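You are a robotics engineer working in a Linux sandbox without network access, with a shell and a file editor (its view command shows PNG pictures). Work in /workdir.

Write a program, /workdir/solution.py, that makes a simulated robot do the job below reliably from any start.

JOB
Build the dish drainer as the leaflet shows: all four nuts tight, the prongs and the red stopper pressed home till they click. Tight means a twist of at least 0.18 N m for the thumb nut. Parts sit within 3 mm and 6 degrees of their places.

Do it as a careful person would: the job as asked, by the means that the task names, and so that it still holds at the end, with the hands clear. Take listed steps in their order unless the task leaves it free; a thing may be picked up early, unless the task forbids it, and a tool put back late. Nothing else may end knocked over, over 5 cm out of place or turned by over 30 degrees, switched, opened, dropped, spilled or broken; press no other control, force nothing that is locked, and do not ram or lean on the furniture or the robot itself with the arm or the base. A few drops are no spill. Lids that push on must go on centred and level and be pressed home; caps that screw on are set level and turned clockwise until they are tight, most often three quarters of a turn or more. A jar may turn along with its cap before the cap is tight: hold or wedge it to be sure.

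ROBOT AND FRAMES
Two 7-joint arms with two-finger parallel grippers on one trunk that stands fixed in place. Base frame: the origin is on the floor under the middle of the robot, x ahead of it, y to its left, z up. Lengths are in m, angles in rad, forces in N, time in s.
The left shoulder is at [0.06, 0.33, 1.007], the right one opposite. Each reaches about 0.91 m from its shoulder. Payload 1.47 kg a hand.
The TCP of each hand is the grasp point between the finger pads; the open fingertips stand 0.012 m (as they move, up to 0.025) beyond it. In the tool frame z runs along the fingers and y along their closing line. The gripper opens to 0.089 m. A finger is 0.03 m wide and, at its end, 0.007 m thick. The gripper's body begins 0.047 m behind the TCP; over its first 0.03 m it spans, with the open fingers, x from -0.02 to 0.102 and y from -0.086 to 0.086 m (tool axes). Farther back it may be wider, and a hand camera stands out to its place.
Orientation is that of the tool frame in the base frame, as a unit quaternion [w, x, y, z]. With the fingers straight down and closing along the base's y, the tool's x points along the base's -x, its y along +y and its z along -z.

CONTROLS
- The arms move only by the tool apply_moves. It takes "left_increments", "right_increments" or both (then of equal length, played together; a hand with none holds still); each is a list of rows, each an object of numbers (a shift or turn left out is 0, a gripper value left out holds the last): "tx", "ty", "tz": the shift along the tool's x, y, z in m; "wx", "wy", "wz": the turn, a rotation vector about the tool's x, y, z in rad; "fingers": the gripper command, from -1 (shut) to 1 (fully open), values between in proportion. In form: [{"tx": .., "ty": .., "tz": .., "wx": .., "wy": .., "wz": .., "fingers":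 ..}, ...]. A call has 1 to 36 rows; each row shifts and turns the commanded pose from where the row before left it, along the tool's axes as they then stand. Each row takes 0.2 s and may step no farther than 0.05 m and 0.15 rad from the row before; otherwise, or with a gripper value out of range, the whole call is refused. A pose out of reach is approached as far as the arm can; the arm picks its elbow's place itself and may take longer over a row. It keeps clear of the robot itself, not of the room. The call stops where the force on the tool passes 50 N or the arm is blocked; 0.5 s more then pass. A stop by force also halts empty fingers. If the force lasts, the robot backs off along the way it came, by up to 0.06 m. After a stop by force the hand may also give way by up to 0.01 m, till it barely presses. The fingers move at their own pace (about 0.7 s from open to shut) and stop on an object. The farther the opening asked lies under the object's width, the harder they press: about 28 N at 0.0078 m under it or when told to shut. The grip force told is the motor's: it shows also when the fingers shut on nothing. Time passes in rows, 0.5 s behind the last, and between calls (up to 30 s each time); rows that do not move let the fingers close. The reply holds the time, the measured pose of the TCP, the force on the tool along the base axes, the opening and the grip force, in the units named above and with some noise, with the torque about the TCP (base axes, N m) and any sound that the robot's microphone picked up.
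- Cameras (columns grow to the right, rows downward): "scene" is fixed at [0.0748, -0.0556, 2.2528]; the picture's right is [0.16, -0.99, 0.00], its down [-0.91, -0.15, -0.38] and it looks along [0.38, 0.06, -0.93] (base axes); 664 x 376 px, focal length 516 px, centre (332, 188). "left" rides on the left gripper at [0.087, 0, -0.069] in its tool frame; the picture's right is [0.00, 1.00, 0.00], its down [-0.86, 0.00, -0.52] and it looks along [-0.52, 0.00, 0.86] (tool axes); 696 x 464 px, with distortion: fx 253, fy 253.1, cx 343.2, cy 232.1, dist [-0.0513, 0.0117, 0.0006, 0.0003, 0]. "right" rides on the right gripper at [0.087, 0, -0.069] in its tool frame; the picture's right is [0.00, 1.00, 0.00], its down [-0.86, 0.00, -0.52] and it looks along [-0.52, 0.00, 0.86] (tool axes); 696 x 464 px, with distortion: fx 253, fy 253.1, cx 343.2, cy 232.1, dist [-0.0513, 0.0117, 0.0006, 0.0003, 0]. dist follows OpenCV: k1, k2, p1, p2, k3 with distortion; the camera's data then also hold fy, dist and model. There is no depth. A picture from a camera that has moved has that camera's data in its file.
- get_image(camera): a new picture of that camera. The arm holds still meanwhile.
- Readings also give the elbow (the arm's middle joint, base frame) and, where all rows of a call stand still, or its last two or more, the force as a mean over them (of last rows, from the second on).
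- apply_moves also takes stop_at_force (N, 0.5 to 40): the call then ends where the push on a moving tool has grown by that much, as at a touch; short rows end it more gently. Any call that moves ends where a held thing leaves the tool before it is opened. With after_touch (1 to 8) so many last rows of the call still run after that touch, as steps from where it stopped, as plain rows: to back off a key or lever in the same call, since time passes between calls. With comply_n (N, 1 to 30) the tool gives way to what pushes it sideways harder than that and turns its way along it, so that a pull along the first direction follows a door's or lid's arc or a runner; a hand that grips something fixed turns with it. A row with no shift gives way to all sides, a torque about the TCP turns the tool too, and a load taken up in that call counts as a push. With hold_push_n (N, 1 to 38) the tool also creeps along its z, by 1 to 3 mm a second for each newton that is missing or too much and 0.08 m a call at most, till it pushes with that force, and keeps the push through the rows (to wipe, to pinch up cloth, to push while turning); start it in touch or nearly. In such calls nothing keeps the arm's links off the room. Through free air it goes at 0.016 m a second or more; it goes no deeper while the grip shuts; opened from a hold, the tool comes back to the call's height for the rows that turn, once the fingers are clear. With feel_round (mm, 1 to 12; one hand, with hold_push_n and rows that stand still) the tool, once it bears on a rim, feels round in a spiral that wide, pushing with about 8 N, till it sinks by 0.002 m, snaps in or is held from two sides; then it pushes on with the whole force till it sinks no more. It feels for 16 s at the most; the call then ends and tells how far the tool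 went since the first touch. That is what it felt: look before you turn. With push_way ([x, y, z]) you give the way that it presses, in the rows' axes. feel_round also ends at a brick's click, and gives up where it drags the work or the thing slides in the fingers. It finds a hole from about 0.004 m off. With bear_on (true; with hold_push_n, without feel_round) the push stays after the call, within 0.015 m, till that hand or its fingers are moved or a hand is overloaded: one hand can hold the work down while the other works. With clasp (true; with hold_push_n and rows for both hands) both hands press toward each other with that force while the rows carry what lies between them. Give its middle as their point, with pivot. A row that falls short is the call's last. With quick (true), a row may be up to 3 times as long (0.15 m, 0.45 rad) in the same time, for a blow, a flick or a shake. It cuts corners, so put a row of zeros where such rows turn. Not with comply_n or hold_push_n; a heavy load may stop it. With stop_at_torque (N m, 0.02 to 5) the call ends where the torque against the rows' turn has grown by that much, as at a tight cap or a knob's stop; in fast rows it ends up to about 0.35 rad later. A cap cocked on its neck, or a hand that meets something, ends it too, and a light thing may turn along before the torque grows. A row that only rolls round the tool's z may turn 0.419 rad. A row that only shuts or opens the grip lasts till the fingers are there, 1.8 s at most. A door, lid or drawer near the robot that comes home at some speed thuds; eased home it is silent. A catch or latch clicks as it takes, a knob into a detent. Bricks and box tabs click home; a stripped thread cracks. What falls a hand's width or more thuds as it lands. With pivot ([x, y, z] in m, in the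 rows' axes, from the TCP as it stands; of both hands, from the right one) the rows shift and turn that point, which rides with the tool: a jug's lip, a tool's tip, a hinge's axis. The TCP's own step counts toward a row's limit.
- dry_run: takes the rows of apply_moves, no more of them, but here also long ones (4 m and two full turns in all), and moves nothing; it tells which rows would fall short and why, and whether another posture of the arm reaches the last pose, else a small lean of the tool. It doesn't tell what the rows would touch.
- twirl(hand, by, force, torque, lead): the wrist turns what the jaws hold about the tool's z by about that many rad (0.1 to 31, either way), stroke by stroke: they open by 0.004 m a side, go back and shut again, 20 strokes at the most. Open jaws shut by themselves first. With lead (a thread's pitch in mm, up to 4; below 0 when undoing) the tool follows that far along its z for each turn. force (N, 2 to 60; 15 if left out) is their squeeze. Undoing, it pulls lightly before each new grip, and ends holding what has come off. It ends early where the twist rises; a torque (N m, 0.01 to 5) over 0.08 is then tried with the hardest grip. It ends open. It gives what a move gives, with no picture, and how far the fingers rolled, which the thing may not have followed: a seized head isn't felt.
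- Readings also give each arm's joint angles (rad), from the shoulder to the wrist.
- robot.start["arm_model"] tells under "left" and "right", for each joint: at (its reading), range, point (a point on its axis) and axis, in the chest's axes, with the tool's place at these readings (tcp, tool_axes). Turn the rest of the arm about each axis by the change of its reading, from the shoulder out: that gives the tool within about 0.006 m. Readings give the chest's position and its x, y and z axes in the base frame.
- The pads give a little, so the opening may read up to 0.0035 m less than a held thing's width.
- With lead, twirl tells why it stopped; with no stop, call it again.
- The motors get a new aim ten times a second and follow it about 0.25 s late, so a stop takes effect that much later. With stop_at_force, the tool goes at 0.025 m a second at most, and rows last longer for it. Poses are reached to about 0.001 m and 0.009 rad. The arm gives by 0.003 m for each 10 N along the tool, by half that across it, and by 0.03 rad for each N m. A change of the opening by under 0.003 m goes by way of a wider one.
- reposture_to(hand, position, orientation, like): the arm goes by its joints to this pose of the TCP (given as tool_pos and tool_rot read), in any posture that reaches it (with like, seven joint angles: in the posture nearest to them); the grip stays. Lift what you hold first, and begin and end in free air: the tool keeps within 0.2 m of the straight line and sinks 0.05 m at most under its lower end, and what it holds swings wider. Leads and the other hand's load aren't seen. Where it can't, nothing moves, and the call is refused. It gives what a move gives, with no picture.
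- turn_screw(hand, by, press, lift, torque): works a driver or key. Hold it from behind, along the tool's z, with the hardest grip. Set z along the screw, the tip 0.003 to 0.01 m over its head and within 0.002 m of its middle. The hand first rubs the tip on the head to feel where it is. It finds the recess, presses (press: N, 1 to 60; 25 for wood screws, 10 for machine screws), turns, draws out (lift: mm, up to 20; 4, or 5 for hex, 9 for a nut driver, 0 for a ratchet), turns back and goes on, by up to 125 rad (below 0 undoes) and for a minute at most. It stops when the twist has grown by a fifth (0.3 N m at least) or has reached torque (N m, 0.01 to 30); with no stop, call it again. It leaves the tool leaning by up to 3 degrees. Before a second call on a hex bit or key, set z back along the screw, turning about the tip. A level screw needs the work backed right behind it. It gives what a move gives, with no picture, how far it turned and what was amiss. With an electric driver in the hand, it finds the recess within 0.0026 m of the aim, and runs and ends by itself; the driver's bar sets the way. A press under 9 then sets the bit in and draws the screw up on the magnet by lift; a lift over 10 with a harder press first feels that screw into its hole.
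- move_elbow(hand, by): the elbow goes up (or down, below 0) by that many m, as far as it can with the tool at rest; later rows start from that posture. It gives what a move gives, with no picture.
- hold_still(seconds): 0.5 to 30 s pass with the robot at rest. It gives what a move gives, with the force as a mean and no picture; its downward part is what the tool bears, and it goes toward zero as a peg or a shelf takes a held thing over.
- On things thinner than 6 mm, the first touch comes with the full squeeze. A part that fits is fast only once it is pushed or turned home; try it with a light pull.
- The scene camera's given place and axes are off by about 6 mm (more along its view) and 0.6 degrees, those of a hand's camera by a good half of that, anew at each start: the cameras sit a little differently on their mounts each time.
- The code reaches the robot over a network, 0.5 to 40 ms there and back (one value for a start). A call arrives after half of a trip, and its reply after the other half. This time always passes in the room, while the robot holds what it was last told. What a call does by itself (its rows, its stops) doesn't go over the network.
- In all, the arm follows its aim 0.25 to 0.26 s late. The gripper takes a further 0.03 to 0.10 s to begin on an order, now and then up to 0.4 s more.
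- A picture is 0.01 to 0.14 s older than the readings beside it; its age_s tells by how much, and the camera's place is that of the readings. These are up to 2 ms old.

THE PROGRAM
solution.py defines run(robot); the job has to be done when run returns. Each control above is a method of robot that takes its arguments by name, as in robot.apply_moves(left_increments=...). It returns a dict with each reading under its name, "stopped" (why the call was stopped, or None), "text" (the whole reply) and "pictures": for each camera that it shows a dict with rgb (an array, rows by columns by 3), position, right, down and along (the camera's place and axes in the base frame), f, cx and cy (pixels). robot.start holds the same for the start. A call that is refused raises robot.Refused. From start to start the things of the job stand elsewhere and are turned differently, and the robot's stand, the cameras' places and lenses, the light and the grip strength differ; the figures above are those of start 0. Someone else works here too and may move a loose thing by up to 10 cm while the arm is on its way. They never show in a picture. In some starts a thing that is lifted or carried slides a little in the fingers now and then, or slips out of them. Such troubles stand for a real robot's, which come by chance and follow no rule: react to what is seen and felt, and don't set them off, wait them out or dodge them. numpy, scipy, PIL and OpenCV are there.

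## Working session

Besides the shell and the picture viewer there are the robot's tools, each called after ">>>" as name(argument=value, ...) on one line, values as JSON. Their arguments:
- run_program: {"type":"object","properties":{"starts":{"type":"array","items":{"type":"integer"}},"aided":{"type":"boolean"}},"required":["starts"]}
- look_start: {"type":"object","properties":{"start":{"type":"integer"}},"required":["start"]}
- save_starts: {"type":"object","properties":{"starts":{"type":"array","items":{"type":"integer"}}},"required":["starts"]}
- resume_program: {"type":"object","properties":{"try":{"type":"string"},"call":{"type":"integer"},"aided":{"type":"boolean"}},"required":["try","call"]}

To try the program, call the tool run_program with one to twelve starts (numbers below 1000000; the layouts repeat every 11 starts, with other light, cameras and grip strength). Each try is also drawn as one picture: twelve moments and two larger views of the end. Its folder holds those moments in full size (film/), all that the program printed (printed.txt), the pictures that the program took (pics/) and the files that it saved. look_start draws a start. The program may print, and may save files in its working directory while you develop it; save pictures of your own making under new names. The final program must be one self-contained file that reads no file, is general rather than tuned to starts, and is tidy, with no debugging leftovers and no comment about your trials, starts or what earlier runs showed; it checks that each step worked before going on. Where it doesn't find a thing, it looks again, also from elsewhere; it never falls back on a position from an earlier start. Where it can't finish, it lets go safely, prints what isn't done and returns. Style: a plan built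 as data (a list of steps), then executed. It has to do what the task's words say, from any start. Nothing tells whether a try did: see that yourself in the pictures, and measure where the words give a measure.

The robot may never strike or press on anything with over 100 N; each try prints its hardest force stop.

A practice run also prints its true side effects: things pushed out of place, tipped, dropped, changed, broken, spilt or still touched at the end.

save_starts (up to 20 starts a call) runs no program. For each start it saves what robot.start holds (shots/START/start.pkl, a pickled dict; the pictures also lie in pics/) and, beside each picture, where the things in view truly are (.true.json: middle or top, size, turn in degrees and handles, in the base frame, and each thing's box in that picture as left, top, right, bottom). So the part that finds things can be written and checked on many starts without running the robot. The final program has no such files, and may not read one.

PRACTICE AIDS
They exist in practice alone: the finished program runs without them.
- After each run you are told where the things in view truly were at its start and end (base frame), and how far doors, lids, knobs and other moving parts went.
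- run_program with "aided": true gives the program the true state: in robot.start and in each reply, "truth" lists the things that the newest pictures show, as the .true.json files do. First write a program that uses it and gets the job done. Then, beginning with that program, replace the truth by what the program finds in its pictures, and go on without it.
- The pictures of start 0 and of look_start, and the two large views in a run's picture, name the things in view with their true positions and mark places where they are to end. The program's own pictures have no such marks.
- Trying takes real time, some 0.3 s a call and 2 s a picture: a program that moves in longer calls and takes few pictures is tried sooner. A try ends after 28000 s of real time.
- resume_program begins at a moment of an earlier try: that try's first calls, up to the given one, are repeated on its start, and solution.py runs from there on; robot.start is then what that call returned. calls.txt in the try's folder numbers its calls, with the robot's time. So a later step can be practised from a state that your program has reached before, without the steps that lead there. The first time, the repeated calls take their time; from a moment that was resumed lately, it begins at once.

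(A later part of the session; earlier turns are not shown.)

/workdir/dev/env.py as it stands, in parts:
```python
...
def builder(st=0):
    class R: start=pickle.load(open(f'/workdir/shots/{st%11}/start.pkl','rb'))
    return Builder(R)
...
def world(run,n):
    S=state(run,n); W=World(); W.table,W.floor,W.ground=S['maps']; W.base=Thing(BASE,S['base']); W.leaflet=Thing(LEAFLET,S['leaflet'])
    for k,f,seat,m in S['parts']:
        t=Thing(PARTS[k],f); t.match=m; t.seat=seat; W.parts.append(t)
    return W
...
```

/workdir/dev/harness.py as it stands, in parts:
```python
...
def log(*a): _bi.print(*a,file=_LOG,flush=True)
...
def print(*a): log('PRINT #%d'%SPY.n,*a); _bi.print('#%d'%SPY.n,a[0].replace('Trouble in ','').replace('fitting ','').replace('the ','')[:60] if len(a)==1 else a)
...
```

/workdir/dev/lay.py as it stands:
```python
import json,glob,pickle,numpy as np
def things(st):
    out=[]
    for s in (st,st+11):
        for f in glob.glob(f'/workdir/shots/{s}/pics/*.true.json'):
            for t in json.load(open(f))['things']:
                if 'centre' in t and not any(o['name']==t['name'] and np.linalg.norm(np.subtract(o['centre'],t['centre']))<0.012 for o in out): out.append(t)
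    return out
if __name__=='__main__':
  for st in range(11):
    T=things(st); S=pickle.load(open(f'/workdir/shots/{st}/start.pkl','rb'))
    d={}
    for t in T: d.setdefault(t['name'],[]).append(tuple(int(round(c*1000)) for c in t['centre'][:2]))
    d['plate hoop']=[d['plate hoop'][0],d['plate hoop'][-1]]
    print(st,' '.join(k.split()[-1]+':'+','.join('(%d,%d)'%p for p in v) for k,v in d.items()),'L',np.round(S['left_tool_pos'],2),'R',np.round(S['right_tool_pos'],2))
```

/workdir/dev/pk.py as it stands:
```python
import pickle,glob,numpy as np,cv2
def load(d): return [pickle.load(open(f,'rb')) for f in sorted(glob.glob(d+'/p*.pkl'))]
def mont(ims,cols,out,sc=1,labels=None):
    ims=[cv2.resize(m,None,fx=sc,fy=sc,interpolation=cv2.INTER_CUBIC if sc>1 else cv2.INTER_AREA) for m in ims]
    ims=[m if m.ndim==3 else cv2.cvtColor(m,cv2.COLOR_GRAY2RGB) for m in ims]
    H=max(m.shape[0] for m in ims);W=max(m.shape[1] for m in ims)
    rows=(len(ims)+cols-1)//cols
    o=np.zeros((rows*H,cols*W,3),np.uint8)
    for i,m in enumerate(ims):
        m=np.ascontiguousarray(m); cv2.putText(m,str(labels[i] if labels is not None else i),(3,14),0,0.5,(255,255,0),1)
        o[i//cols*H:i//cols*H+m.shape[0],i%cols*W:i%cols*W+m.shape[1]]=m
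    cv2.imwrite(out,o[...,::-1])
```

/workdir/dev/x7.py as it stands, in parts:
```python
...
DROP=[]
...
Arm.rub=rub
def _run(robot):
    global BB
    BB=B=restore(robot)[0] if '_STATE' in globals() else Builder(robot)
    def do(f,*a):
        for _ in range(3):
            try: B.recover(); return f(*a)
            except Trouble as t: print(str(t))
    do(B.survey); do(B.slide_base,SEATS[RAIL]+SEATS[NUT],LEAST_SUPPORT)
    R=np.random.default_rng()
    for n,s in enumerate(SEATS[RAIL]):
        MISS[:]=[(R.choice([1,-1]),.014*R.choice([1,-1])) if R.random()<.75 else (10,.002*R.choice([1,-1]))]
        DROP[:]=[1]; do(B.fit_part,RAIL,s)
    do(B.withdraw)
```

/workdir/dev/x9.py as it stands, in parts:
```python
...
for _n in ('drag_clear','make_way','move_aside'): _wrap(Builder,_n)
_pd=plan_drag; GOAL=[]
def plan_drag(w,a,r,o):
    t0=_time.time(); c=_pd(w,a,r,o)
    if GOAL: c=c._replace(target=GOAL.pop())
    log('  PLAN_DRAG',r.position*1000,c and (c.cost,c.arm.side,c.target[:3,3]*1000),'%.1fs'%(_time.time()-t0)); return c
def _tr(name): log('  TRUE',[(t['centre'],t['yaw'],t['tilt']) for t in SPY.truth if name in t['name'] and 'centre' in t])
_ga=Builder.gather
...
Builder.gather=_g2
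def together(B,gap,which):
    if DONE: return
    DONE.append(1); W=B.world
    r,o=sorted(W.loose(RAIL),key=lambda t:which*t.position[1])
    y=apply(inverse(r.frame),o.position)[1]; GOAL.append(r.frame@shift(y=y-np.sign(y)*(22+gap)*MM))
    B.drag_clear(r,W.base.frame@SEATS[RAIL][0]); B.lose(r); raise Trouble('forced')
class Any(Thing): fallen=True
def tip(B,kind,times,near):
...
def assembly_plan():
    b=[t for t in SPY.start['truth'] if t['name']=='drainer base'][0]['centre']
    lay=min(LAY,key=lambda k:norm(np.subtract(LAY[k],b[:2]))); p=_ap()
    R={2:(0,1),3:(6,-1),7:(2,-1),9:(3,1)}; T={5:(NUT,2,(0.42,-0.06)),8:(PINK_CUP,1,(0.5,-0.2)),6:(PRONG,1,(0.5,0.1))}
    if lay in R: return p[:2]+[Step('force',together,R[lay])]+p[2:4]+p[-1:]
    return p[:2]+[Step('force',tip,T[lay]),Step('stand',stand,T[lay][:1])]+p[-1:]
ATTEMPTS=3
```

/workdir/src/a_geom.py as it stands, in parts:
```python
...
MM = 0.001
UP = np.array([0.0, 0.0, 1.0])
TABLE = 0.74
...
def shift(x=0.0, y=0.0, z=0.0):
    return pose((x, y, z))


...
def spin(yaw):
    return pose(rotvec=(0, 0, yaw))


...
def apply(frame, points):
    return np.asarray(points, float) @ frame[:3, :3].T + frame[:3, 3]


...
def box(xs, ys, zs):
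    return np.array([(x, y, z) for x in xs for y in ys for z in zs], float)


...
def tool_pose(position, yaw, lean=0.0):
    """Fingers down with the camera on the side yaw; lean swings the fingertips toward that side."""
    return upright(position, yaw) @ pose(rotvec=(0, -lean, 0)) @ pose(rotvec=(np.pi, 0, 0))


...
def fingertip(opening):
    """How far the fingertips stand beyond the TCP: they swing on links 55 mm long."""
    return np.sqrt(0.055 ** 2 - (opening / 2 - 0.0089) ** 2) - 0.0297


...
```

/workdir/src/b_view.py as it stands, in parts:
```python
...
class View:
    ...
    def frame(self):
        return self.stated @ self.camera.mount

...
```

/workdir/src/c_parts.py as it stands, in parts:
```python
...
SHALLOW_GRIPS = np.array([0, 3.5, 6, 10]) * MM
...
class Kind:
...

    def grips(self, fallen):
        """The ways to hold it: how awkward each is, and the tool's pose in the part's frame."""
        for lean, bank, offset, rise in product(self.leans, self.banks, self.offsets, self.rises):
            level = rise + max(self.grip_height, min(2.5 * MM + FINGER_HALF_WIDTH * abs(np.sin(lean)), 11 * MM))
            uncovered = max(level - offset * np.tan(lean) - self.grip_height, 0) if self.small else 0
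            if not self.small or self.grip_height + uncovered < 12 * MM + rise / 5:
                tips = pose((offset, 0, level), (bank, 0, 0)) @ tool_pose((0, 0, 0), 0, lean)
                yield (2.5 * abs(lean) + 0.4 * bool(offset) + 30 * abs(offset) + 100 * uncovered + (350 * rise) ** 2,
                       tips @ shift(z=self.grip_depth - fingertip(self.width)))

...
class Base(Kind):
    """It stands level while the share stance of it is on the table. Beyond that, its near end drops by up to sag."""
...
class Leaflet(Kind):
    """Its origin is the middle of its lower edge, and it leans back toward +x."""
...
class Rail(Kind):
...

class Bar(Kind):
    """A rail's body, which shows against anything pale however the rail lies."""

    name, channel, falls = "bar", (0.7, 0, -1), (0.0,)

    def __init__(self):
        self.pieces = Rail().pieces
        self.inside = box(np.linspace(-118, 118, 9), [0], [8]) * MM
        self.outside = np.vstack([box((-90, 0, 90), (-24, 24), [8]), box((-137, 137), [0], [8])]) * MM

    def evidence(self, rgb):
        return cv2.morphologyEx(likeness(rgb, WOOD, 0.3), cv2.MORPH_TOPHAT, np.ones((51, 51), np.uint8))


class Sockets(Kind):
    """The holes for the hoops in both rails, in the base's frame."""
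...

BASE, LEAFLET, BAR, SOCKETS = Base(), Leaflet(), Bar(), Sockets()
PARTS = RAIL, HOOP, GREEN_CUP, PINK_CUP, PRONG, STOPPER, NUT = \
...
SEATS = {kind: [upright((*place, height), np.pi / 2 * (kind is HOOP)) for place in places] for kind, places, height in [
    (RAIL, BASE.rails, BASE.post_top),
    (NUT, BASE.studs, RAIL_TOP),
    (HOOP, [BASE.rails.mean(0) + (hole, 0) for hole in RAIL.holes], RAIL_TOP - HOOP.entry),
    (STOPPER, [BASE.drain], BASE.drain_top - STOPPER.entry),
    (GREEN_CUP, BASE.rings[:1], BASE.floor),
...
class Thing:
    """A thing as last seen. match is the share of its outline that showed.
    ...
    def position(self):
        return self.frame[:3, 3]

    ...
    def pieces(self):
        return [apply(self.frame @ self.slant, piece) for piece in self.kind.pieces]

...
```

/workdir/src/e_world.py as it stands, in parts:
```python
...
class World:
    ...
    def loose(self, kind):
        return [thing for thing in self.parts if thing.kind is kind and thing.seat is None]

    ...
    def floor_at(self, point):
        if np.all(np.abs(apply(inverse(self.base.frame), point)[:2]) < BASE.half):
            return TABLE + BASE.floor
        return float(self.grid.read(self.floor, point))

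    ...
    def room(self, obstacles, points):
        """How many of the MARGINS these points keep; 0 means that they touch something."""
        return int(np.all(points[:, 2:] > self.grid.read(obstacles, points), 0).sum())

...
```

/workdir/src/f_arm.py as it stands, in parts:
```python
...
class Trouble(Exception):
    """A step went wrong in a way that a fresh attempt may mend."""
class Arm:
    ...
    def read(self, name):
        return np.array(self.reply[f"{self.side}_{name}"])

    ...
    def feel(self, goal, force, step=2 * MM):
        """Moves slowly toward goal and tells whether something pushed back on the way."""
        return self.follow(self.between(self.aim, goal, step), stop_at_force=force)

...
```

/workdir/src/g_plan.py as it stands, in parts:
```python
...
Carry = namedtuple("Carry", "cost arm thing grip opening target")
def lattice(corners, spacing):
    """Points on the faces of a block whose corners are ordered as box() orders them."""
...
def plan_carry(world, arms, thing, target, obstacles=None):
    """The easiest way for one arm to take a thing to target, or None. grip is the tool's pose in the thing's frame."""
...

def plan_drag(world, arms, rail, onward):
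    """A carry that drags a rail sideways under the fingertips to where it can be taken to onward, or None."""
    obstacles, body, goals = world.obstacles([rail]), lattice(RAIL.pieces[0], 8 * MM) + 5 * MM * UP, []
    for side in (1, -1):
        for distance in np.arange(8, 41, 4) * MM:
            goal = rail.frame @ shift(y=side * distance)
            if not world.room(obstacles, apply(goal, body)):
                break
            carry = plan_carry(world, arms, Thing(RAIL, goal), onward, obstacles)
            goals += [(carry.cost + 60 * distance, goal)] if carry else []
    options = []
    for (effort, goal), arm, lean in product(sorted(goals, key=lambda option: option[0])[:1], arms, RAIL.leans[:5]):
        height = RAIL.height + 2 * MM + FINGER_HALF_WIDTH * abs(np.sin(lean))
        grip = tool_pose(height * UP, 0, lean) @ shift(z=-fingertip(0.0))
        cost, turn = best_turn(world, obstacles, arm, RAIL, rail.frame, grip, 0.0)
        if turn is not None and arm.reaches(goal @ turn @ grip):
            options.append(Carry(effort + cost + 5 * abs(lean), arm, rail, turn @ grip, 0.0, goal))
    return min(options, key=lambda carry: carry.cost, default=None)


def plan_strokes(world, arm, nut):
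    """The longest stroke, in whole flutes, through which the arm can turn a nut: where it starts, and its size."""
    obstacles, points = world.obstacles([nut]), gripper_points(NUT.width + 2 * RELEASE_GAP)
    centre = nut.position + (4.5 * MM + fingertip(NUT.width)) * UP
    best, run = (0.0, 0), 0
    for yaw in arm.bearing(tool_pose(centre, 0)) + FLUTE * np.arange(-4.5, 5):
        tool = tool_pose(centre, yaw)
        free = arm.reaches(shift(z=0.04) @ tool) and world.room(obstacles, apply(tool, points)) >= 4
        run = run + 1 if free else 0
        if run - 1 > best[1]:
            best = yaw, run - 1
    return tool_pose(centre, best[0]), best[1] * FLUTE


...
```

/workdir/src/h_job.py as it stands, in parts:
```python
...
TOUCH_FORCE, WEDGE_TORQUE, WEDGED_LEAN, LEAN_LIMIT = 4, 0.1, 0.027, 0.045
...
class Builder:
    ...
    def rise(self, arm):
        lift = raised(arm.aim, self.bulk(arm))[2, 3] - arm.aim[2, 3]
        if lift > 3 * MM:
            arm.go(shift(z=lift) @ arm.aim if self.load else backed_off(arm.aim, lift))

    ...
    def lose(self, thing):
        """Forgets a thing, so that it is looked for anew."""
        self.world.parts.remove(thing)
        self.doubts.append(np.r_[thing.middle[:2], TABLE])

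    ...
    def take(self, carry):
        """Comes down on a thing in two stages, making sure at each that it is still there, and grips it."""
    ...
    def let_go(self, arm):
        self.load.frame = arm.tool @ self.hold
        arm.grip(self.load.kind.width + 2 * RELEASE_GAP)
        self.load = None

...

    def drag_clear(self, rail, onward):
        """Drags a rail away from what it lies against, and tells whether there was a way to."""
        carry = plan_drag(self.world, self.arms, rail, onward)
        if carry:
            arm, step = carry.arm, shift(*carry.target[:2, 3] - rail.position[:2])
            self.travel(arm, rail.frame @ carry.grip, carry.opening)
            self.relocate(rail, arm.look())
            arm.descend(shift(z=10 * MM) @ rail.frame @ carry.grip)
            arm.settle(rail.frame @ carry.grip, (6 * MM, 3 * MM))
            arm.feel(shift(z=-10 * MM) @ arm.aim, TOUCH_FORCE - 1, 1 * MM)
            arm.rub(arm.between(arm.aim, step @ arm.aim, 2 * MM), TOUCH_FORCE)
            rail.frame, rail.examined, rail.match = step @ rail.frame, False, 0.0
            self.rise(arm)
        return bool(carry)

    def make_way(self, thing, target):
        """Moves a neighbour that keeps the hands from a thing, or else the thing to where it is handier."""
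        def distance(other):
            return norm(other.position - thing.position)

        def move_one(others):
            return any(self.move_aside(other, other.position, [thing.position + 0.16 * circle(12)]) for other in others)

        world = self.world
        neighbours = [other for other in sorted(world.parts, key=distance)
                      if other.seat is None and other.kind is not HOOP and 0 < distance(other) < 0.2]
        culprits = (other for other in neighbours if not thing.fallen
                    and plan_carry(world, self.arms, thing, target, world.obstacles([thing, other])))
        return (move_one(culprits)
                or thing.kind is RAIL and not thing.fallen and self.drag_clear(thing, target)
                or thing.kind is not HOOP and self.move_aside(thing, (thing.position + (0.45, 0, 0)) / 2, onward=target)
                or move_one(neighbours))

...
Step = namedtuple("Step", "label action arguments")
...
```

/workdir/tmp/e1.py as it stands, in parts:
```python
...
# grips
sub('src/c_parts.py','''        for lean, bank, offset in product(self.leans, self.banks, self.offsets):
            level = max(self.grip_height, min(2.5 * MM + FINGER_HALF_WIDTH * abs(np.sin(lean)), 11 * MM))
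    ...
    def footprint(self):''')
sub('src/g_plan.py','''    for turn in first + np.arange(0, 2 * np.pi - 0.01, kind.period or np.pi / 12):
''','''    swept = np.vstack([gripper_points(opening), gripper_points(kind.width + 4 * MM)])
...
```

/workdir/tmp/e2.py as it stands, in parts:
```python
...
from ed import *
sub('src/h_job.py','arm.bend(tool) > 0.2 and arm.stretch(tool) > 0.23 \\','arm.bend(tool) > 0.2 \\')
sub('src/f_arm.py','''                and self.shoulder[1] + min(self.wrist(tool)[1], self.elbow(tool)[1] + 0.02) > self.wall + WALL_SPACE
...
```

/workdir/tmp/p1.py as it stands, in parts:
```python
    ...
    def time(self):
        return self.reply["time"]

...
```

>>> run_program(starts=[233,234,238,240,236,239,237], aided=true)

```text
start 233: the program ran to its end; ended at 146 s after 109 calls; force stops 0; side effects: none; picture: runs/038_start233/film.png
truly, at the start (base frame, m): drainer base middle [0.535, 0.057, 0.764], turned -93.0 degrees; beech rail middle [0.545, 0.3, 0.752], turned 0.0 degrees; beech rail middle [0.545, 0.355, 0.752], turned 0.0 degrees; plate hoop middle [0.62, -0.167, 0.791], turned -90.0 degrees; plate hoop middle [0.62, -0.205, 0.791], turned -90.0 degrees; plate hoop middle [0.62, -0.243, 0.791], turned -90.0 degrees; plate hoop middle [0.62, -0.281, 0.791], turned -90.0 degrees; plate hoop middle [0.62, -0.319, 0.791], turned -90.0 degrees; plate hoop middle [0.62, -0.357, 0.791], turned -90.0 degrees; cutlery cup middle [0.544, -0.461, 0.784], turned -151.0 degrees; cutlery cup middle [0.853, -0.269, 0.784], turned -172.0 degrees; thumb nut middle [0.467, 0.468, 0.752], turned 51.0 degrees; thumb nut middle [0.738, 0.289, 0.748], turned -149.0 degrees; thumb nut middle [0.804, 0.437, 0.748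], turned -145.0 degrees; thumb nut middle [0.518, 0.491, 0.752], turned 72.0 degrees; glass prong middle [0.369, 0.266, 0.783], turned 130.0 degrees
truly, at the end (base frame, m): drainer base middle [0.535, 0.057, 0.764], turned -93.0 degrees; beech rail middle [0.545, 0.3, 0.752], turned 0.0 degrees; beech rail middle [0.545, 0.355, 0.752], turned 0.0 degrees; plate hoop middle [0.62, -0.167, 0.791], turned -90.0 degrees; plate hoop middle [0.62, -0.205, 0.791], turned -90.0 degrees; plate hoop middle [0.62, -0.243, 0.791], turned -90.0 degrees; plate hoop middle [0.62, -0.281, 0.791], turned -90.0 degrees; plate hoop middle [0.62, -0.319, 0.791], turned -90.0 degrees; plate hoop middle [0.62, -0.357, 0.791], turned -90.0 degrees; cutlery cup middle [0.544, -0.461, 0.784], turned -151.0 degrees; cutlery cup middle [0.853, -0.269, 0.784], turned -172.0 degrees; thumb nut middle [0.467, 0.468, 0.752], turned 51.0 degrees; thumb nut middle [0.738, 0.289, 0.748], turned -149.0 degrees; thumb nut middle [0.804, 0.437, 0.748], turned -145.0 degrees; thumb nut middle [0.518, 0.491, 0.752], turned 72.0 degrees; glass prong middle [0.369, 0.266, 0.783], turned 130.0 degrees
#109 ('CRASH', 'f(self,*a,**k)\n  File "solution.py", line 1682, in drag_clear\n    carry = plan_drag(self.world, self.arms, rail, onward)\n  File "solution.py", line 2128, in plan_drag\n    if GOAL: c=c._replace(target=GOAL.pop())\n               ^^^^^^^^^^\nAttributeError: \'NoneType\' object has no attribute \'_replace\'\n')

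start 234: the program ran to its end; ended at 307 s after 203 calls; force stops 0; side effects: none; picture: runs/038_start234/film.png
truly, at the start (base frame, m): drainer base middle [0.484, -0.002, 0.764], turned 6.0 degrees; beech rail middle [0.495, 0.2, 0.752], turned 0.0 degrees; beech rail middle [0.495, 0.255, 0.752], turned 0.0 degrees; plate hoop middle [0.59, -0.26, 0.791], turned -93.0 degrees; plate hoop middle [0.588, -0.298, 0.791], turned -93.0 degrees; plate hoop middle [0.586, -0.336, 0.791], turned -93.0 degrees; plate hoop middle [0.585, -0.374, 0.791], turned -93.0 degrees; plate hoop middle [0.583, -0.412, 0.791], turned -93.0 degrees; plate hoop middle [0.581, -0.45, 0.791], turned -93.0 degrees; cutlery cup middle [0.475, -0.344, 0.788], turned 178.0 degrees; cutlery cup middle [0.548, -0.562, 0.784], turned 170.0 degrees; thumb nut middle [0.525, 0.473, 0.748], turned 13.0 degrees; thumb nut middle [0.663, 0.397, 0.748], turned 151.0 degrees; thumb nut middle [0.367, 0.312, 0.752], turned 84.0 degrees; thumb nut middle [0.501, 0.385, 0.752], turned -142.0 degrees; glass prong middle [0.628, 0.3, 0.787], turned 91.0 degrees
truly, at the end (base frame, m): drainer base middle [0.484, -0.002, 0.764], turned 6.0 degrees; beech rail middle [0.451, -0.033, 0.768], turned 6.0 degrees; beech rail middle [0.44, 0.076, 0.768], turned 6.0 degrees; plate hoop middle [0.59, -0.26, 0.791], turned -93.0 degrees; plate hoop middle [0.588, -0.298, 0.791], turned -93.0 degrees; plate hoop middle [0.586, -0.336, 0.791], turned -93.0 degrees; plate hoop middle [0.585, -0.374, 0.791], turned -93.0 degrees; plate hoop middle [0.583, -0.412, 0.791], turned -93.0 degrees; plate hoop middle [0.581, -0.45, 0.791], turned -93.0 degrees; cutlery cup middle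 [0.475, -0.344, 0.788], turned 178.0 degrees; cutlery cup middle [0.548, -0.562, 0.784], turned 170.0 degrees; thumb nut middle [0.525, 0.473, 0.748], turned 13.0 degrees; thumb nut middle [0.663, 0.397, 0.748], turned 151.0 degrees; thumb nut middle [0.367, 0.312, 0.752], turned 84.0 degrees; thumb nut middle [0.501, 0.385, 0.752], turned -142.0 degrees; glass prong middle [0.628, 0.3, 0.787], turned 91.0 degrees
#121 force: forced
#203 The dish drainer is built.

start 238: the program ran to its end; ended at 331 s after 224 calls; force stops 0; side effects: none; picture: runs/038_start238/film.png
truly, at the start (base frame, m): drainer base middle [0.448, 0.062, 0.764], turned -89.0 degrees; beech rail middle [0.395, 0.3, 0.752], turned 0.0 degrees; beech rail middle [0.395, 0.355, 0.752], turned 0.0 degrees; plate hoop middle [0.47, -0.166, 0.791], turned -90.0 degrees; plate hoop middle [0.47, -0.205, 0.791], turned -90.0 degrees; plate hoop middle [0.47, -0.243, 0.791], turned -90.0 degrees; plate hoop middle [0.47, -0.281, 0.791], turned -90.0 degrees; plate hoop middle [0.47, -0.318, 0.791], turned -90.0 degrees; plate hoop middle [0.47, -0.356, 0.791], turned -90.0 degrees; cutlery cup middle [0.529, -0.443, 0.784], turned 177.0 degrees; cutlery cup middle [0.352, -0.269, 0.788], turned -169.0 degrees; thumb nut middle [0.363, 0.413, 0.752], turned -44.0 degrees; thumb nut middle [0.675, 0.434, 0.748], turned 108.0 degrees; thumb nut middle [0.21, 0.205, 0.748], turned -88.0 degrees; thumb nut middle [0.265, 0.582, 0.748], turned -57.0 degrees; glass prong middle [0.219, 0.353, 0.783], turned -17.0 degrees
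truly, at the end (base frame, m): drainer base middle [0.448, 0.062, 0.764], turned -89.0 degrees; beech rail middle [0.419, 0.097, 0.768], turned -89.0 degrees; beech rail middle [0.53, 0.1, 0.768], turned -89.0 degrees; plate hoop middle [0.47, -0.166, 0.791], turned -90.0 degrees; plate hoop middle [0.47, -0.205, 0.791], turned -90.0 degrees; plate hoop middle [0.47, -0.243, 0.791], turned -90.0 degrees; plate hoop middle [0.47, -0.281, 0.791], turned -90.0 degrees; plate hoop middle [0.47, -0.318, 0.791], turned -90.0 degrees; plate hoop middle [0.47, -0.356, 0.791], turned -90.0 degrees; cutlery cup middle [0.529, -0.443, 0.784], turned 177.0 degrees; cutlery cup middle [0.352, -0.269, 0.788], turned -169.0 degrees; thumb nut middle [0.363, 0.413, 0.752], turned -44.0 degrees; thumb nut middle [0.675, 0.434, 0.748], turned 108.0 degrees; thumb nut middle [0.21, 0.205, 0.748], turned -88.0 degrees; thumb nut middle [0.265, 0.582, 0.748], turned -57.0 degrees; glass prong middle [0.219, 0.353, 0.783], turned -17.0 degrees
#125 force: forced
#224 The dish drainer is built.

start 240: the program ran to its end; ended at 421 s after 269 calls; force stops 0; side effects: none; picture: runs/038_start240/film.png
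truly, at the start (base frame, m): drainer base middle [0.678, 0.055, 0.764], turned -87.0 degrees; beech rail middle [0.645, 0.3, 0.752], turned 0.0 degrees; beech rail middle [0.645, 0.355, 0.752], turned 0.0 degrees; plate hoop middle [0.724, -0.181, 0.791], turned -91.0 degrees; plate hoop middle [0.723, -0.219, 0.791], turned -91.0 degrees; plate hoop middle [0.723, -0.257, 0.791], turned -91.0 degrees; plate hoop middle [0.723, -0.295, 0.791], turned -91.0 degrees; plate hoop middle [0.722, -0.333, 0.791], turned -91.0 degrees; plate hoop middle [0.722, -0.371, 0.791], turned -91.0 degrees; cutlery cup middle [0.491, -0.004, 0.784], turned 14.0 degrees; cutlery cup middle [0.605, -0.222, 0.788], turned -50.0 degrees; thumb nut middle [0.497, 0.114, 0.748], turned -5.0 degrees; thumb nut middle [0.501, 0.215, 0.748], turned 97.0 degrees; thumb nut middle [0.459, 0.421, 0.748], turned -38.0 degrees; thumb nut middle [0.675, 0.438, 0.752], turned -81.0 degrees; glass prong middle [0.517, 0.569, 0.783], turned -74.0 degrees
truly, at the end (base frame, m): drainer base middle [0.595, 0.056, 0.764], turned -86.0 degrees; beech rail middle [0.565, 0.09, 0.768], turned -87.0 degrees; beech rail middle [0.675, 0.097, 0.768], turned -87.0 degrees; plate hoop middle [0.724, -0.181, 0.791], turned -91.0 degrees; plate hoop middle [0.723, -0.219, 0.791], turned -91.0 degrees; plate hoop middle [0.723, -0.257, 0.791], turned -91.0 degrees; plate hoop middle [0.723, -0.295, 0.791], turned -91.0 degrees; plate hoop middle [0.722, -0.333, 0.791], turned -91.0 degrees; plate hoop middle [0.722, -0.371, 0.791], turned -91.0 degrees; cutlery cup middle [0.55, -0.28, 0.788], turned -1.0 degrees; cutlery cup middle [0.605, -0.222, 0.788], turned -50.0 degrees; thumb nut middle [0.549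, 0.42, 0.752], turned 38.0 degrees; thumb nut middle [0.61, 0.42, 0.752], turned 127.0 degrees; thumb nut middle [0.459, 0.421, 0.748], turned -38.0 degrees; thumb nut middle [0.675, 0.438, 0.752], turned -81.0 degrees; glass prong middle [0.517, 0.569, 0.783], turned -74.0 degrees
#193 force: forced
#269 The dish drainer is built.

start 236: the program ran to its end; ended at 539 s after 349 calls; force stops 0; side effects: none; picture: runs/038_start236/film.png
truly, at the start (base frame, m): drainer base middle [0.562, 0.059, 0.764], turned -87.0 degrees; beech rail middle [0.545, 0.3, 0.752], turned 0.0 degrees; beech rail middle [0.545, 0.355, 0.752], turned 0.0 degrees; plate hoop middle [0.62, -0.166, 0.791], turned -90.0 degrees; plate hoop middle [0.62, -0.205, 0.791], turned -90.0 degrees; plate hoop middle [0.62, -0.243, 0.791], turned -90.0 degrees; plate hoop middle [0.62, -0.281, 0.791], turned -90.0 degrees; plate hoop middle [0.62, -0.318, 0.791], turned -90.0 degrees; plate hoop middle [0.62, -0.356, 0.791], turned -90.0 degrees; cutlery cup middle [0.589, -0.459, 0.784], turned 168.0 degrees; cutlery cup middle [0.388, 0.136, 0.784], turned 90.0 degrees; thumb nut middle [0.527, 0.591, 0.748], turned 121.0 degrees; thumb nut middle [0.769, 0.349, 0.748], turned 48.0 degrees; thumb nut middle [0.629, 0.454, 0.752], turned -36.0 degrees; thumb nut middle [0.664, 0.403, 0.752], turned 151.0 degrees; glass prong middle [0.474, 0.586, 0.783], turned 65.0 degrees
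truly, at the end (base frame, m): drainer base middle [0.562, 0.059, 0.764], turned -87.0 degrees; beech rail middle [0.545, 0.3, 0.752], turned 0.0 degrees; beech rail middle [0.545, 0.355, 0.752], turned 0.0 degrees; plate hoop middle [0.62, -0.164, 0.791], turned -90.0 degrees; plate hoop middle [0.62, -0.204, 0.791], turned -90.0 degrees; plate hoop middle [0.62, -0.242, 0.791], turned -90.0 degrees; plate hoop middle [0.62, -0.28, 0.791], turned -90.0 degrees; plate hoop middle [0.62, -0.316, 0.791], turned -90.0 degrees; plate hoop middle [0.62, -0.354, 0.791], turned -90.0 degrees; cutlery cup middle [0.589, -0.459, 0.784], turned 168.0 degrees; cutlery cup middle [0.388, 0.136, 0.784], turned 90.0 degrees; thumb nut middle [0.449, -0.18, 0.752], turned -113.0 degrees; thumb nut middle [0.769, 0.349, 0.748], turned 48.0 degrees; thumb nut middle [0.629, 0.454, 0.752], turned -36.0 degrees; thumb nut middle [0.664, 0.403, 0.752], turned 151.0 degrees; glass prong middle [0.474, 0.586, 0.783], turned 65.0 degrees
#215 force: forced
#349 The dish drainer is built.

start 239: the program ran to its end; ended at 228 s after 152 calls; force stops 0; side effects: none; picture: runs/038_start239/film.png
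truly, at the start (base frame, m): drainer base middle [0.593, 0.051, 0.764], turned -89.0 degrees; beech rail middle [0.545, 0.3, 0.752], turned 0.0 degrees; beech rail middle [0.545, 0.355, 0.752], turned 0.0 degrees; plate hoop middle [0.62, -0.166, 0.791], turned -90.0 degrees; plate hoop middle [0.62, -0.205, 0.791], turned -90.0 degrees; plate hoop middle [0.62, -0.243, 0.791], turned -90.0 degrees; plate hoop middle [0.62, -0.281, 0.791], turned -90.0 degrees; plate hoop middle [0.62, -0.318, 0.791], turned -90.0 degrees; plate hoop middle [0.62, -0.356, 0.791], turned -90.0 degrees; cutlery cup middle [0.398, 0.049, 0.784], turned -14.0 degrees; cutlery cup middle [0.584, -0.438, 0.784], turned -67.0 degrees; thumb nut middle [0.375, 0.33, 0.748], turned 71.0 degrees; thumb nut middle [0.504, 0.445, 0.752], turned -54.0 degrees; thumb nut middle [0.417, 0.161, 0.748], turned -75.0 degrees; thumb nut middle [0.596, 0.576, 0.748], turned 51.0 degrees; glass prong middle [0.569, 0.485, 0.787], turned -4.0 degrees
truly, at the end (base frame, m): drainer base middle [0.593, 0.051, 0.764], turned -89.0 degrees; beech rail middle [0.545, 0.3, 0.752], turned 0.0 degrees; beech rail middle [0.545, 0.355, 0.752], turned 0.0 degrees; plate hoop middle [0.62, -0.166, 0.791], turned -90.0 degrees; plate hoop middle [0.62, -0.205, 0.791], turned -90.0 degrees; plate hoop middle [0.62, -0.243, 0.791], turned -90.0 degrees; plate hoop middle [0.62, -0.281, 0.791], turned -90.0 degrees; plate hoop middle [0.62, -0.318, 0.791], turned -90.0 degrees; plate hoop middle [0.62, -0.356, 0.791], turned -90.0 degrees; cutlery cup middle [0.398, 0.049, 0.784], turned -14.0 degrees; cutlery cup middle [0.584, -0.438, 0.784], turned -67.0 degrees; thumb nut middle [0.375, 0.33, 0.748],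 turned 71.0 degrees; thumb nut middle [0.504, 0.445, 0.752], turned -54.0 degrees; thumb nut middle [0.417, 0.161, 0.748], turned -75.0 degrees; thumb nut middle [0.596, 0.576, 0.748], turned 51.0 degrees; glass prong middle [0.569, 0.485, 0.787], turned -4.0 degrees
#117 force: pink cup isn't where it was
#152 The dish drainer is built.

start 237: the program ran to its end; ended at 533 s after 371 calls; force stops 0; side effects: none; picture: runs/038_start237/film.png
truly, at the start (base frame, m): drainer base middle [0.635, -0.038, 0.764], turned -87.0 degrees; beech rail middle [0.595, 0.2, 0.752], turned 0.0 degrees; beech rail middle [0.595, 0.255, 0.752], turned 0.0 degrees; plate hoop middle [0.67, -0.266, 0.791], turned -90.0 degrees; plate hoop middle [0.67, -0.304, 0.791], turned -90.0 degrees; plate hoop middle [0.67, -0.343, 0.791], turned -90.0 degrees; plate hoop middle [0.67, -0.381, 0.791], turned -90.0 degrees; plate hoop middle [0.67, -0.418, 0.791], turned -90.0 degrees; plate hoop middle [0.67, -0.456, 0.791], turned -90.0 degrees; cutlery cup middle [0.554, -0.279, 0.788], turned 8.0 degrees; cutlery cup middle [0.447, -0.128, 0.784], turned 4.0 degrees; thumb nut middle [0.64, 0.463, 0.748], turned 127.0 degrees; thumb nut middle [0.478, 0.337, 0.752], turned 110.0 degrees; thumb nut middle [0.808, 0.345, 0.748], turned 177.0 degrees; thumb nut middle [0.491, 0.388, 0.752], turned 115.0 degrees; glass prong middle [0.628, 0.321, 0.787], turned -178.0 degrees
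truly, at the end (base frame, m): drainer base middle [0.598, -0.037, 0.764], turned -87.0 degrees; beech rail middle [0.595, 0.2, 0.752], turned 0.0 degrees; beech rail middle [0.595, 0.255, 0.752], turned 0.0 degrees; plate hoop middle [0.67, -0.266, 0.791], turned -90.0 degrees; plate hoop middle [0.67, -0.304, 0.791], turned -90.0 degrees; plate hoop middle [0.67, -0.343, 0.791], turned -90.0 degrees; plate hoop middle [0.67, -0.381, 0.791], turned -90.0 degrees; plate hoop middle [0.67, -0.418, 0.791], turned -90.0 degrees; plate hoop middle [0.67, -0.456, 0.791], turned -90.0 degrees; cutlery cup middle [0.554, -0.279, 0.788], turned 8.0 degrees; cutlery cup middle [0.508, -0.34, 0.788], turned -10.0 degrees; thumb nut middle [0.64, 0.463, 0.748], turned 127.0 degrees; thumb nut middle [0.478, 0.339, 0.752], turned 111.0 degrees; thumb nut middle [0.808, 0.345, 0.748], turned 177.0 degrees; thumb nut middle [0.491, 0.388, 0.752], turned 115.0 degrees; glass prong middle [0.527, 0.318, 0.787], turned -67.0 degrees
#193 force: forced
#371 The dish drainer is built.
```

```bash
cd /workdir/runs; for s in 233 234 238 240; do echo == $s; grep -E "PLAN_DRAG|hold_push|GATHER|TRUE|^> (take|make_way)|PRINT" 038_start$s/log.txt | cut -c1-190; done; grep -B4 -A1 hold_push 038_start234/log.txt | head -6 | cut -c1-200
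```

```text
== 233
PRINT #109 CRASH f(self,*a,**k)
== 234
  PLAN_DRAG [495.2 255.1 744. ] (np.float64(1.0190804289085327), 'left', array([495.3, 228.2, 744. ])) 10.3s
   #120 l apply 14 t 195.5 [495.1 228.2 776.7] F [-0.3, 0.0, 0.4] Tz -0.01 w 0.0 16.7 j [ 0.4 -0.2  0.1  0.2] {'hold_push_n': 4, 'push_way': [-0.002011971832394346, 0.003993944084782738, 0.9
PRINT #121 Trouble in force: forced
  GATHER [([495.0, 200.0, 744.0], 0, np.float64(0.98)), ([495.0, 255.0, 744.0], 0, np.float64(0.98))]
  TRUE [([0.495, 0.2, 0.752], 0.0, 0), ([0.495, 0.255, 0.752], 0.0, 0)]
> take ('rail', 'left', array([495.2, 254.9, 744. ]), 'cost 1.1 lean 0.00')
  GATHER [([495.0, 200.0, 744.0], 0, np.float64(0.98))]
  TRUE [([0.495, 0.2, 0.752], 0.0, 0), ([0.44, 0.076, 0.768], 6.0, 0)]
> take ('rail', 'left', array([495.2, 200.1, 744. ]), 'cost 1.1 lean 0.00')
PRINT #203 The dish drainer is built.
== 238
  PLAN_DRAG [395.1 355.  744. ] (np.float64(0.9008470823657443), 'left', array([395.1, 324.1, 744. ])) 8.2s
   #124 l apply 16 t 200.1 [394.8 323.6 776. ] F [0.0, -0.6, 0.2] Tz -0.01 w 0.3 16.8 j [ 0.1 -0.  -0.   0. ] {'hold_push_n': 4, 'push_way': [1.224646186824413e-19, -1.224646186824413e-16, 1
PRINT #125 Trouble in force: forced
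  GATHER [([395.0, 299.0, 744.0], 0, np.float64(0.98)), ([395.0, 354.0, 744.0], 0, np.float64(0.95))]
  TRUE [([0.395, 0.3, 0.752], 0.0, 0), ([0.395, 0.355, 0.752], 0.0, 0)]
> take ('rail', 'left', array([395.1, 354.4, 744. ]), 'cost 1.1 lean 0.00')
  GATHER [([395.0, 299.0, 744.0], 0, np.float64(0.98))]
  TRUE [([0.395, 0.3, 0.752], 0.0, 0), ([0.53, 0.1, 0.768], -89.0, 0)]
> take ('rail', 'left', array([395., 299., 744.]), 'cost 1.1 lean 0.00')
PRINT #224 The dish drainer is built.
== 240
> take ('green cup', 'right', array([490.3,  -3.9, 740. ]), 'cost 0.0 lean 0.00')
> take ('nut', 'left', array([497.4, 114.1, 740. ]), 'cost 0.0 lean 0.00')
> take ('nut', 'left', array([501.7, 214.8, 740. ]), 'cost 0.3 lean 0.00')
  PLAN_DRAG [645.  300.5 744. ] (np.float64(4.612422057581094), 'left', array([645.1, 330.3, 744. ])) 3.8s
   #192 l apply 15 t 309.4 [644.3 329.3 778.5] F [-0.8, -0.4, -0.1] Tz -0.02 w 0.0 23.0 j [ 0.2 -0.2  0.2 -0.1] {'hold_push_n': 4, 'push_way': [0.003997976012143929, -0.0020039879760718523, 
PRINT #193 Trouble in force: forced
  GATHER [([645.0, 355.0, 744.0], 0, np.float64(0.99)), ([645.0, 300.0, 744.0], 0, np.float64(0.99))]
  TRUE [([0.645, 0.3, 0.752], 0.0, 0), ([0.645, 0.355, 0.752], 0.0, 0)]
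> take ('rail', 'left', array([645.1, 354.9, 744. ]), 'cost 1.1 lean 0.00')
  GATHER [([645.0, 300.0, 744.0], 0, np.float64(0.99))]
  TRUE [([0.645, 0.3, 0.752], 0.0, 0), ([0.675, 0.097, 0.768], -87.0, 0)]
> take ('rail', 'left', array([645., 300., 744.]), 'cost 1.1 lean 0.00')
PRINT #269 The dish drainer is built.
   #116 l apply 10 t 188.1 [496.2 255.6 795.8] F [-0.1, 0.3, 0.2] Tz -0.02 w 0.0 16.2 j [ 0.4 -0.2  0.1  0.1] {'stop_at_force': 8}  
   #117 l apply 1 t 188.9 [495.5 255.1 792.5] F [-0.5, -0.6, -0.1] Tz -0.03 w 0.0 17.0 j [ 0.4 -0.2  0.1  0.1]   
   #118 l apply 1 t 189.6 [494.8 255.1 789.3] F [0.1, 0.2, 0.4] Tz 0.02 w 0.0 16.4 j [ 0.4 -0.2  0.1  0.1]   
   #119 l apply 11 t 192.1 [494.7 255.2 784.4] F [-0.5, -0.1, -0.3] Tz -0.02 w 0.0 16.7 j [ 0.4 -0.2  0.1  0.1] {'stop_at_force': 3} STOP stopped in row 10 (left hand): the force on the tool changed b
   #120 l apply 14 t 195.5 [495.1 228.2 776.7] F [-0.3, 0.0, 0.4] Tz -0.01 w 0.0 16.7 j [ 0.4 -0.2  0.1  0.2] {'hold_push_n': 4, 'push_way': [-0.002011971832394346, 0.003993944084782738, 0.99999000013
   #121 l apply 4 t 196.8 [496.4 228.9 890. ] F [-0.7, 0.0, 0.1] Tz 0.01 w 0.0 16.2 j [ 0.4 -0.2  0.   0.2]   
```

```bash
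cd /workdir/runs; for s in 236 237; do echo == $s; grep -E "GATHER|^> (take|make_way)|PRINT|leant|blocked" 038_start$s/log.txt | cut -c1-190; done; echo == 239; grep -E "fit |spot|PRINT|^> take" 038_start239/log.txt | tail -22 | grep -E "cup|PRINT" | cut -c1-170
```

```text
== 236
> take ('nut', 'left', array([528. , 591.1, 740. ]), 'cost 0.3 lean -0.50')
> take ('nut', 'right', array([ 449.2, -210.9,  758.5]), 'cost 16.5 lean 0.64')
PRINT #215 Trouble in force: forced
  GATHER [([629.0, 455.0, 744.0], 0, np.float64(0.89)), ([769.0, 350.0, 740.0], 0, np.float64(0.9)), ([664.0, 404.0, 744.0], 0, np.float64(0.89)), ([450.0, -323.0, 760.0], 180, np.float64(0.
> make_way
> take ('nut', 'right', array([ 450.1, -323.3,  760. ]), 'cost 0.6 lean 0.39')
  GATHER [([629.0, 455.0, 744.0], 0, np.float64(0.89)), ([769.0, 350.0, 740.0], 0, np.float64(0.9)), ([664.0, 404.0, 744.0], 0, np.float64(0.89)), ([449.0, -180.0, 744.0], 0, np.float64(0.83
PRINT #349 The dish drainer is built.
== 237
> take ('pink cup', 'right', array([ 447.4, -128.2,  740. ]), 'cost 0.0 lean 0.00')
> take ('prong', 'left', array([627.8, 322.1, 744. ]), 'cost 0.2 lean 1.00')
PRINT #193 Trouble in force: forced
  GATHER [([432.0, 442.0, 740.0], 0, np.float64(0.92)), ([706.0, 362.0, 744.0], 0, np.float64(0.86)), ([479.0, 312.0, 757.0], 94, np.float64(0.78))]
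> make_way
> take ('prong', 'left', array([479.1, 312.1, 756.7]), 'cost 0.2 lean 1.37')
  GATHER [([432.0, 442.0, 740.0], 0, np.float64(0.91)), ([706.0, 362.0, 744.0], 0, np.float64(0.86)), ([530.0, 370.0, 755.0], 91, 0.0)]
> make_way
> take ('prong', 'left', array([529.9, 369.9, 755. ]), 'cost 0.5 lean 1.12')
  GATHER [([432.0, 443.0, 740.0], 0, np.float64(0.92)), ([706.0, 362.0, 744.0], 0, np.float64(0.86)), ([527.0, 318.0, 744.0], 0, np.float64(0.95))]
PRINT #371 The dish drainer is built.
== 239
  spot green cup [398.1  49.  740. ] T0 s0.55 m0.90
  spot pink cup [ 583.7 -438.8  740. ] T0 s0.49 m0.86
> take ('pink cup', 'right', array([ 583.7, -438.8,  740. ]), 'cost 0.8 lean -0.38')
  fit sighted pink cup m0.60 [1.7 0.7 0.  0.  0.  0.1] [ 585.3 -438.1  740. ]
  fit sighted pink cup m0.52 [ 0.6 -0.2  0.   0.   0.   0.9] [ 586.  -438.2  740. ]
PRINT #117 Trouble in force: the pink cup isn't where it was
  spot pink cup [ 583.8 -438.9  740. ] T0 s0.35 m0.79
PRINT #152 The dish drainer is built.
```

```bash
cd /workdir/dev; grep TRUE ../runs/038_start236/log.txt | cut -c1-200; grep -E "spot nut" ../runs/038_start236/log.txt | tail -3 | cut -c1-200; awk '/make_way/{f=1} f' ../runs/038_start236/log.txt | grep -E " r (apply|repos)" | sed -n '1,70p' | awk '{for(i=1;i<=NF;i++) if($i=="j") {s=""; for(k=i+1;k<=i+5&&k<=NF;k++) s=s" "$k; sub(/\].*/,"",s); sub(/\[/,"",s); split(s,a," "); printf "%s%s:%s ", $1, substr($3,1,1), a[2]}}'; echo; cat > t50.py <<'E'
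from env import *
for run in ('038_start233','038_start234','038_start240'):
    W=world(run,0)
    for r in W.loose(RAIL):
        g=lambda P:''.join('.-#'[int(h>TABLE+0.002)+int(h>TABLE+0.008)] for h in W.grid.read(W.ground,apply(r.frame,P)))
        print(run[-3:],r.position,'x',g(box(np.r_[-170:-100:4,104:172:4]*MM,[0],[0])),'y',g(box([0],np.arange(-50,51,4)*MM,[0])),g(box([.12],np.arange(-50,51,4)*MM,[0])),g(box([-.12],np.arange(-50,51,4)*MM,[0])))
E
python t50.py
```

```text
  TRUE [([0.45, -0.323, 0.752], -83.0, 180), ([0.769, 0.349, 0.748], 48.0, 0), ([0.629, 0.454, 0.752], -36.0, 0), ([0.664, 0.403, 0.752], 151.0, 0)]
  TRUE [([0.449, -0.18, 0.752], -113.0, 0), ([0.769, 0.349, 0.748], 48.0, 0), ([0.629, 0.454, 0.752], -36.0, 0), ([0.664, 0.403, 0.752], 151.0, 0)]
  spot nut [769.3 349.5 740. ] T0 s0.70 m0.90 [664.4 403.7 744. ] T0 s0.72 m0.89 [629.3 454.8 744. ] T0 s0.70 m0.89
  spot nut [ 450.1 -323.3  760. ] T180 s0.70 m0.82
  spot nut [ 448.9 -180.2  744. ] T0 s0.66 m0.83
#305a:0.3 #307a:0.3 #309a:0.3 #310a:0.2 #311a:0.2 #312a:0.3 #313a:0.3 #314a:0.3 #315a:0.4 #316r:0.1 #317a:0.1 #318a:0.1 #319a:0. #320a:0. #321a:0. #322a:0. #323a:0. #324a:0. #325a:0. #326a:-0. #327a:0. #328a:-0.1 #329a:-0.4 #330r:-0. #332a:-0. #333a:-0. #334a:0. #336a:0. #337a:0. #338a:0.1 #340a:0.1 #341a:0.1 #342a:0.1 #344a:0. #345a:-0.1 #347a:-0.1 #348a:-0.1 #349a:-0.1 
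233 [0.54 0.36 0.74] x .....#.----------------------.#.... y -------------------------- -------------------------- --------------------------
233 [0.54 0.3  0.74] x ......#####.....-------------.#.... y .....#.------------------- ...#.--------------------- ............#.------------
234 [0.5  0.26 0.74] x ....#.-----------------------.#.... y -------------------------- -------------------------- --------------------------
234 [0.5  0.2  0.74] x .....#.----------------------.#.... y ...#.--------------------- ...#.--------------------- ...#.---------------------
240 [0.65 0.3  0.74] x ....#.-----------------------.#.... y ...#.--------------------- ...#.--------------------- ...#.---------------------
240 [0.65 0.36 0.74] x ....#.-----------------------.#.... y -------------------------- -------------------------- --------------------------
```

```bash
cd /workdir; python - <<'E'
def rep(f,a,b):
    s=open(f).read(); assert s.count(a)==1,(f,a,s.count(a)); open(f,'w').write(s.replace(a,b))
def between(f,a,b,new):
    s=open(f).read(); i=s.index(a); j=s.index(b,i); open(f,'w').write(s[:i]+new+s[j:])
between('src/g_plan.py','def plan_drag(','def plan_strokes(','''def plan_drag(world, arms, rail, onward):
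    """A carry that slides a rail sideways by its very end to where it can be taken to onward, or None."""
    obstacles, body, options = world.obstacles([rail]), lattice(RAIL.pieces[0], 8 * MM) + 11 * MM * UP, []
    floor = world.floor_at(rail.position)
    for side in (1, -1):
        for distance in np.arange(8, 33, 8) * MM:
            goal = Thing(RAIL, rail.frame @ shift(y=side * distance))
            if not world.room(obstacles, apply(goal.frame, body)) or world.floor_at(goal.position) != floor:
                break
            first = plan_carry(world, arms, Thing(RAIL_END, rail.frame), goal.frame, obstacles)
            second = first and plan_carry(world, arms, goal, onward, obstacles)
            if second:
                options.append(first._replace(cost=first.cost + second.cost - distance, thing=rail, target=goal.frame))
    return min(options, key=lambda carry: carry.cost, default=None)


''')
between('src/h_job.py','    def drag_clear(','    def make_way(','''    def drag_clear(self, rail, onward):
        """Slides a rail away from what it lies against, and tells whether there was a way to."""
        carry = plan_drag(self.world, self.arms, rail, onward)
        if carry:
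            self.take(carry)
            carry.arm.feel(shift(*carry.target[:2, 3] - rail.position[:2]) @ carry.arm.aim, TOUCH_FORCE + 1, 3 * MM)
            self.let_go(carry.arm)
            rail.examined, rail.match = False, 0.0
            self.rise(carry.arm)
        return bool(carry)

''')
rep('src/c_parts.py','''class Bar(Kind):''','''class RailEnd(Rail):
    """A rail that is pinched between the edges of the pads, where it sticks out beyond its neighbour."""

    offsets, rises, leans = np.array([120, 126, 132, -120, -126, -132]) * MM, SHALLOW_GRIPS[1:3], Rail.leans[:3]

    def grips(self, fallen):
        return [(effort + 300 * (abs(grip[0, 3]) - 120 * MM), grip) for effort, grip in super().grips(fallen)]


class Bar(Kind):''')
rep('src/c_parts.py','BASE, LEAFLET, BAR, SOCKETS = Base(), Leaflet(), Bar(), Sockets()','BASE, LEAFLET, RAIL_END, BAR, SOCKETS = Base(), Leaflet(), RailEnd(), Bar(), Sockets()')
rep('src/c_parts.py','''    def grips(self, fallen):
        return [(effort + 300 * (abs(grip[0, 3]) - 120 * MM), grip) for effort, grip in super().grips(fallen)]
''','''    def grips(self, fallen):
        for effort, grip in super().grips(fallen):
            yield effort + 300 * (abs(apply(grip, fingertip(self.width) * UP)[0]) - 120 * MM), grip
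''')
s=open('dev/x9.py').read()
i=s.index('_pd=plan_drag'); j=s.index('def _tr(')
s=s[:i]+'''_pd=plan_drag
def plan_drag(w,a,r,o):
    t0=_time.time(); c=_pd(w,a,r,o)
    log('  PLAN_DRAG',r.position*1000,c and (c.cost,c.arm.side,c.grip[:3,3]*1000,c.target[:3,3]*1000),'%.1fs'%(_time.time()-t0)); return c
'''+s[j:]
i=s.index('def together('); j=s.index('class Any')
s=s[:i]+'''def together(B,gap,which,out):
    if DONE: return
    W=B.world; arm=B.arms[0]
    r,o=sorted(W.loose(RAIL),key=lambda t:which*t.position[1]); r.frame=r.frame@spin(np.pi*(r.frame[0,0]<0))
    y=o.position[1]-r.position[1]
    B.take(Carry(0,arm,r,tool_pose((np.sign(out)*0.132,0,0.0095),0)@shift(z=-fingertip(0.022)),0.042,None)); DONE.append(1)
    arm.feel(shift(x=out*MM)@arm.aim,8); arm.feel(shift(y=y-np.sign(y)*(22+gap)*MM)@arm.aim,8)
    B.let_go(arm); B.rise(arm); B.lose(r); raise Trouble('forced')
'''+s[j:]
s=s.replace("R={2:(0,1),3:(6,-1),7:(2,-1),9:(3,1)}","R={2:(2,1,-12),3:(7,-1,18),7:(2,-1,-18),5:(4,1,14),8:(4,-1,11)}")
s=s.replace("    return p[:2]+[Step('force',tip","""    if lay==6: return p[:2]+[Step('miss',miss,())]+p[2:4]+p[-1:]
    return p[:2]+[Step('force',tip""")
x=open('dev/x7.py').read(); x=x[:x.index('def _run(')].replace('_g2','_g3')
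s+=x+'''
def miss(B):
    global BB
    BB=B
    if not DONE: DONE.append(1); MISS[:]=[(1,.014)]; DROP[:]=[1]
'''
open('dev/x9.py','w').write(s)
E
cat > dev/t51.py <<'E'
from env import *
B=builder(9)
for run,which,dx,gap in [('037_start232',1,18,6),('037_start240',-1,-19,10),('037_start240',1,11,3),('038_start233',1,-12,2),('038_start238',-1,-18,2),('038_start238',-1,9,2)]:
    W=world(run,150 if run[2]=='7' and run[-3:]=='240' else 135 if run[2]=='7' else 0)
    r,o=sorted(W.loose(RAIL),key=lambda t:which*t.position[1]); y=o.position[1]-r.position[1]
    r.frame=shift(dx*MM,y-np.sign(y)*(22+gap)*MM)@r.frame; T=W.base.frame@SEATS[RAIL][1]
    for t in (r,o):
        t0=time.time(); c=plan_drag(W,B.arms,t,T)
        print(run,W.base.position[0].round(2),t.position*1000,c and ('%.1f'%c.cost,c.grip[:3,3]*1000,(c.target[:3,3]-t.position)*1000),'%.0fs'%(time.time()-t0))
E
cd dev; python t51.py; cd ..; ./build.sh dev/harness.py dev/x9.py
```

```text
037_start232 0.7 [663.67 178.26 744.  ] None 1s
037_start232 0.7 [645.7  206.26 744.  ] ('14.6', array([-128.23,    0.  ,   33.29]), array([-0.02, 24.  ,  0.  ])) 2s
037_start240 0.68 [626.36 332.48 744.  ] ('13.1', array([-128.23,    0.  ,   35.79]), array([ 0.01, 32.  ,  0.  ])) 1s
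037_start240 0.68 [645.11 300.48 744.  ] ('17.9', array([128.23,   0.  ,  33.29]), array([ -0.08, -32.  ,   0.  ])) 2s
037_start240 0.68 [656.11 330.29 744.  ] ('21.4', array([128.23,   0.  ,  33.29]), array([ -0.08, -32.  ,   0.  ])) 1s
037_start240 0.68 [645.36 355.29 744.  ] ('16.2', array([-132.  ,    0.  ,   34.26]), array([ 0.01, 32.  ,  0.  ])) 1s
038_start233 0.53 [532.66 332.16 744.  ] ('19.0', array([-132.  ,    0.  ,   34.26]), array([  0.05, -24.  ,   0.  ])) 1s
038_start233 0.53 [544.5  356.16 744.  ] ('17.0', array([135.77,   0.  ,  35.79]), array([-0.01, 32.  ,  0.  ])) 1s
038_start238 0.45 [377.07 324.1  744.  ] None 0s
038_start238 0.45 [395.09 300.1  744.  ] ('18.0', array([126.  ,   0.  ,  31.76]), array([  0.07, -32.  ,   0.  ])) 1s
038_start238 0.45 [404.07 324.1  744.  ] None 0s
038_start238 0.45 [395.09 300.1  744.  ] None 0s
2197 solution.py
```

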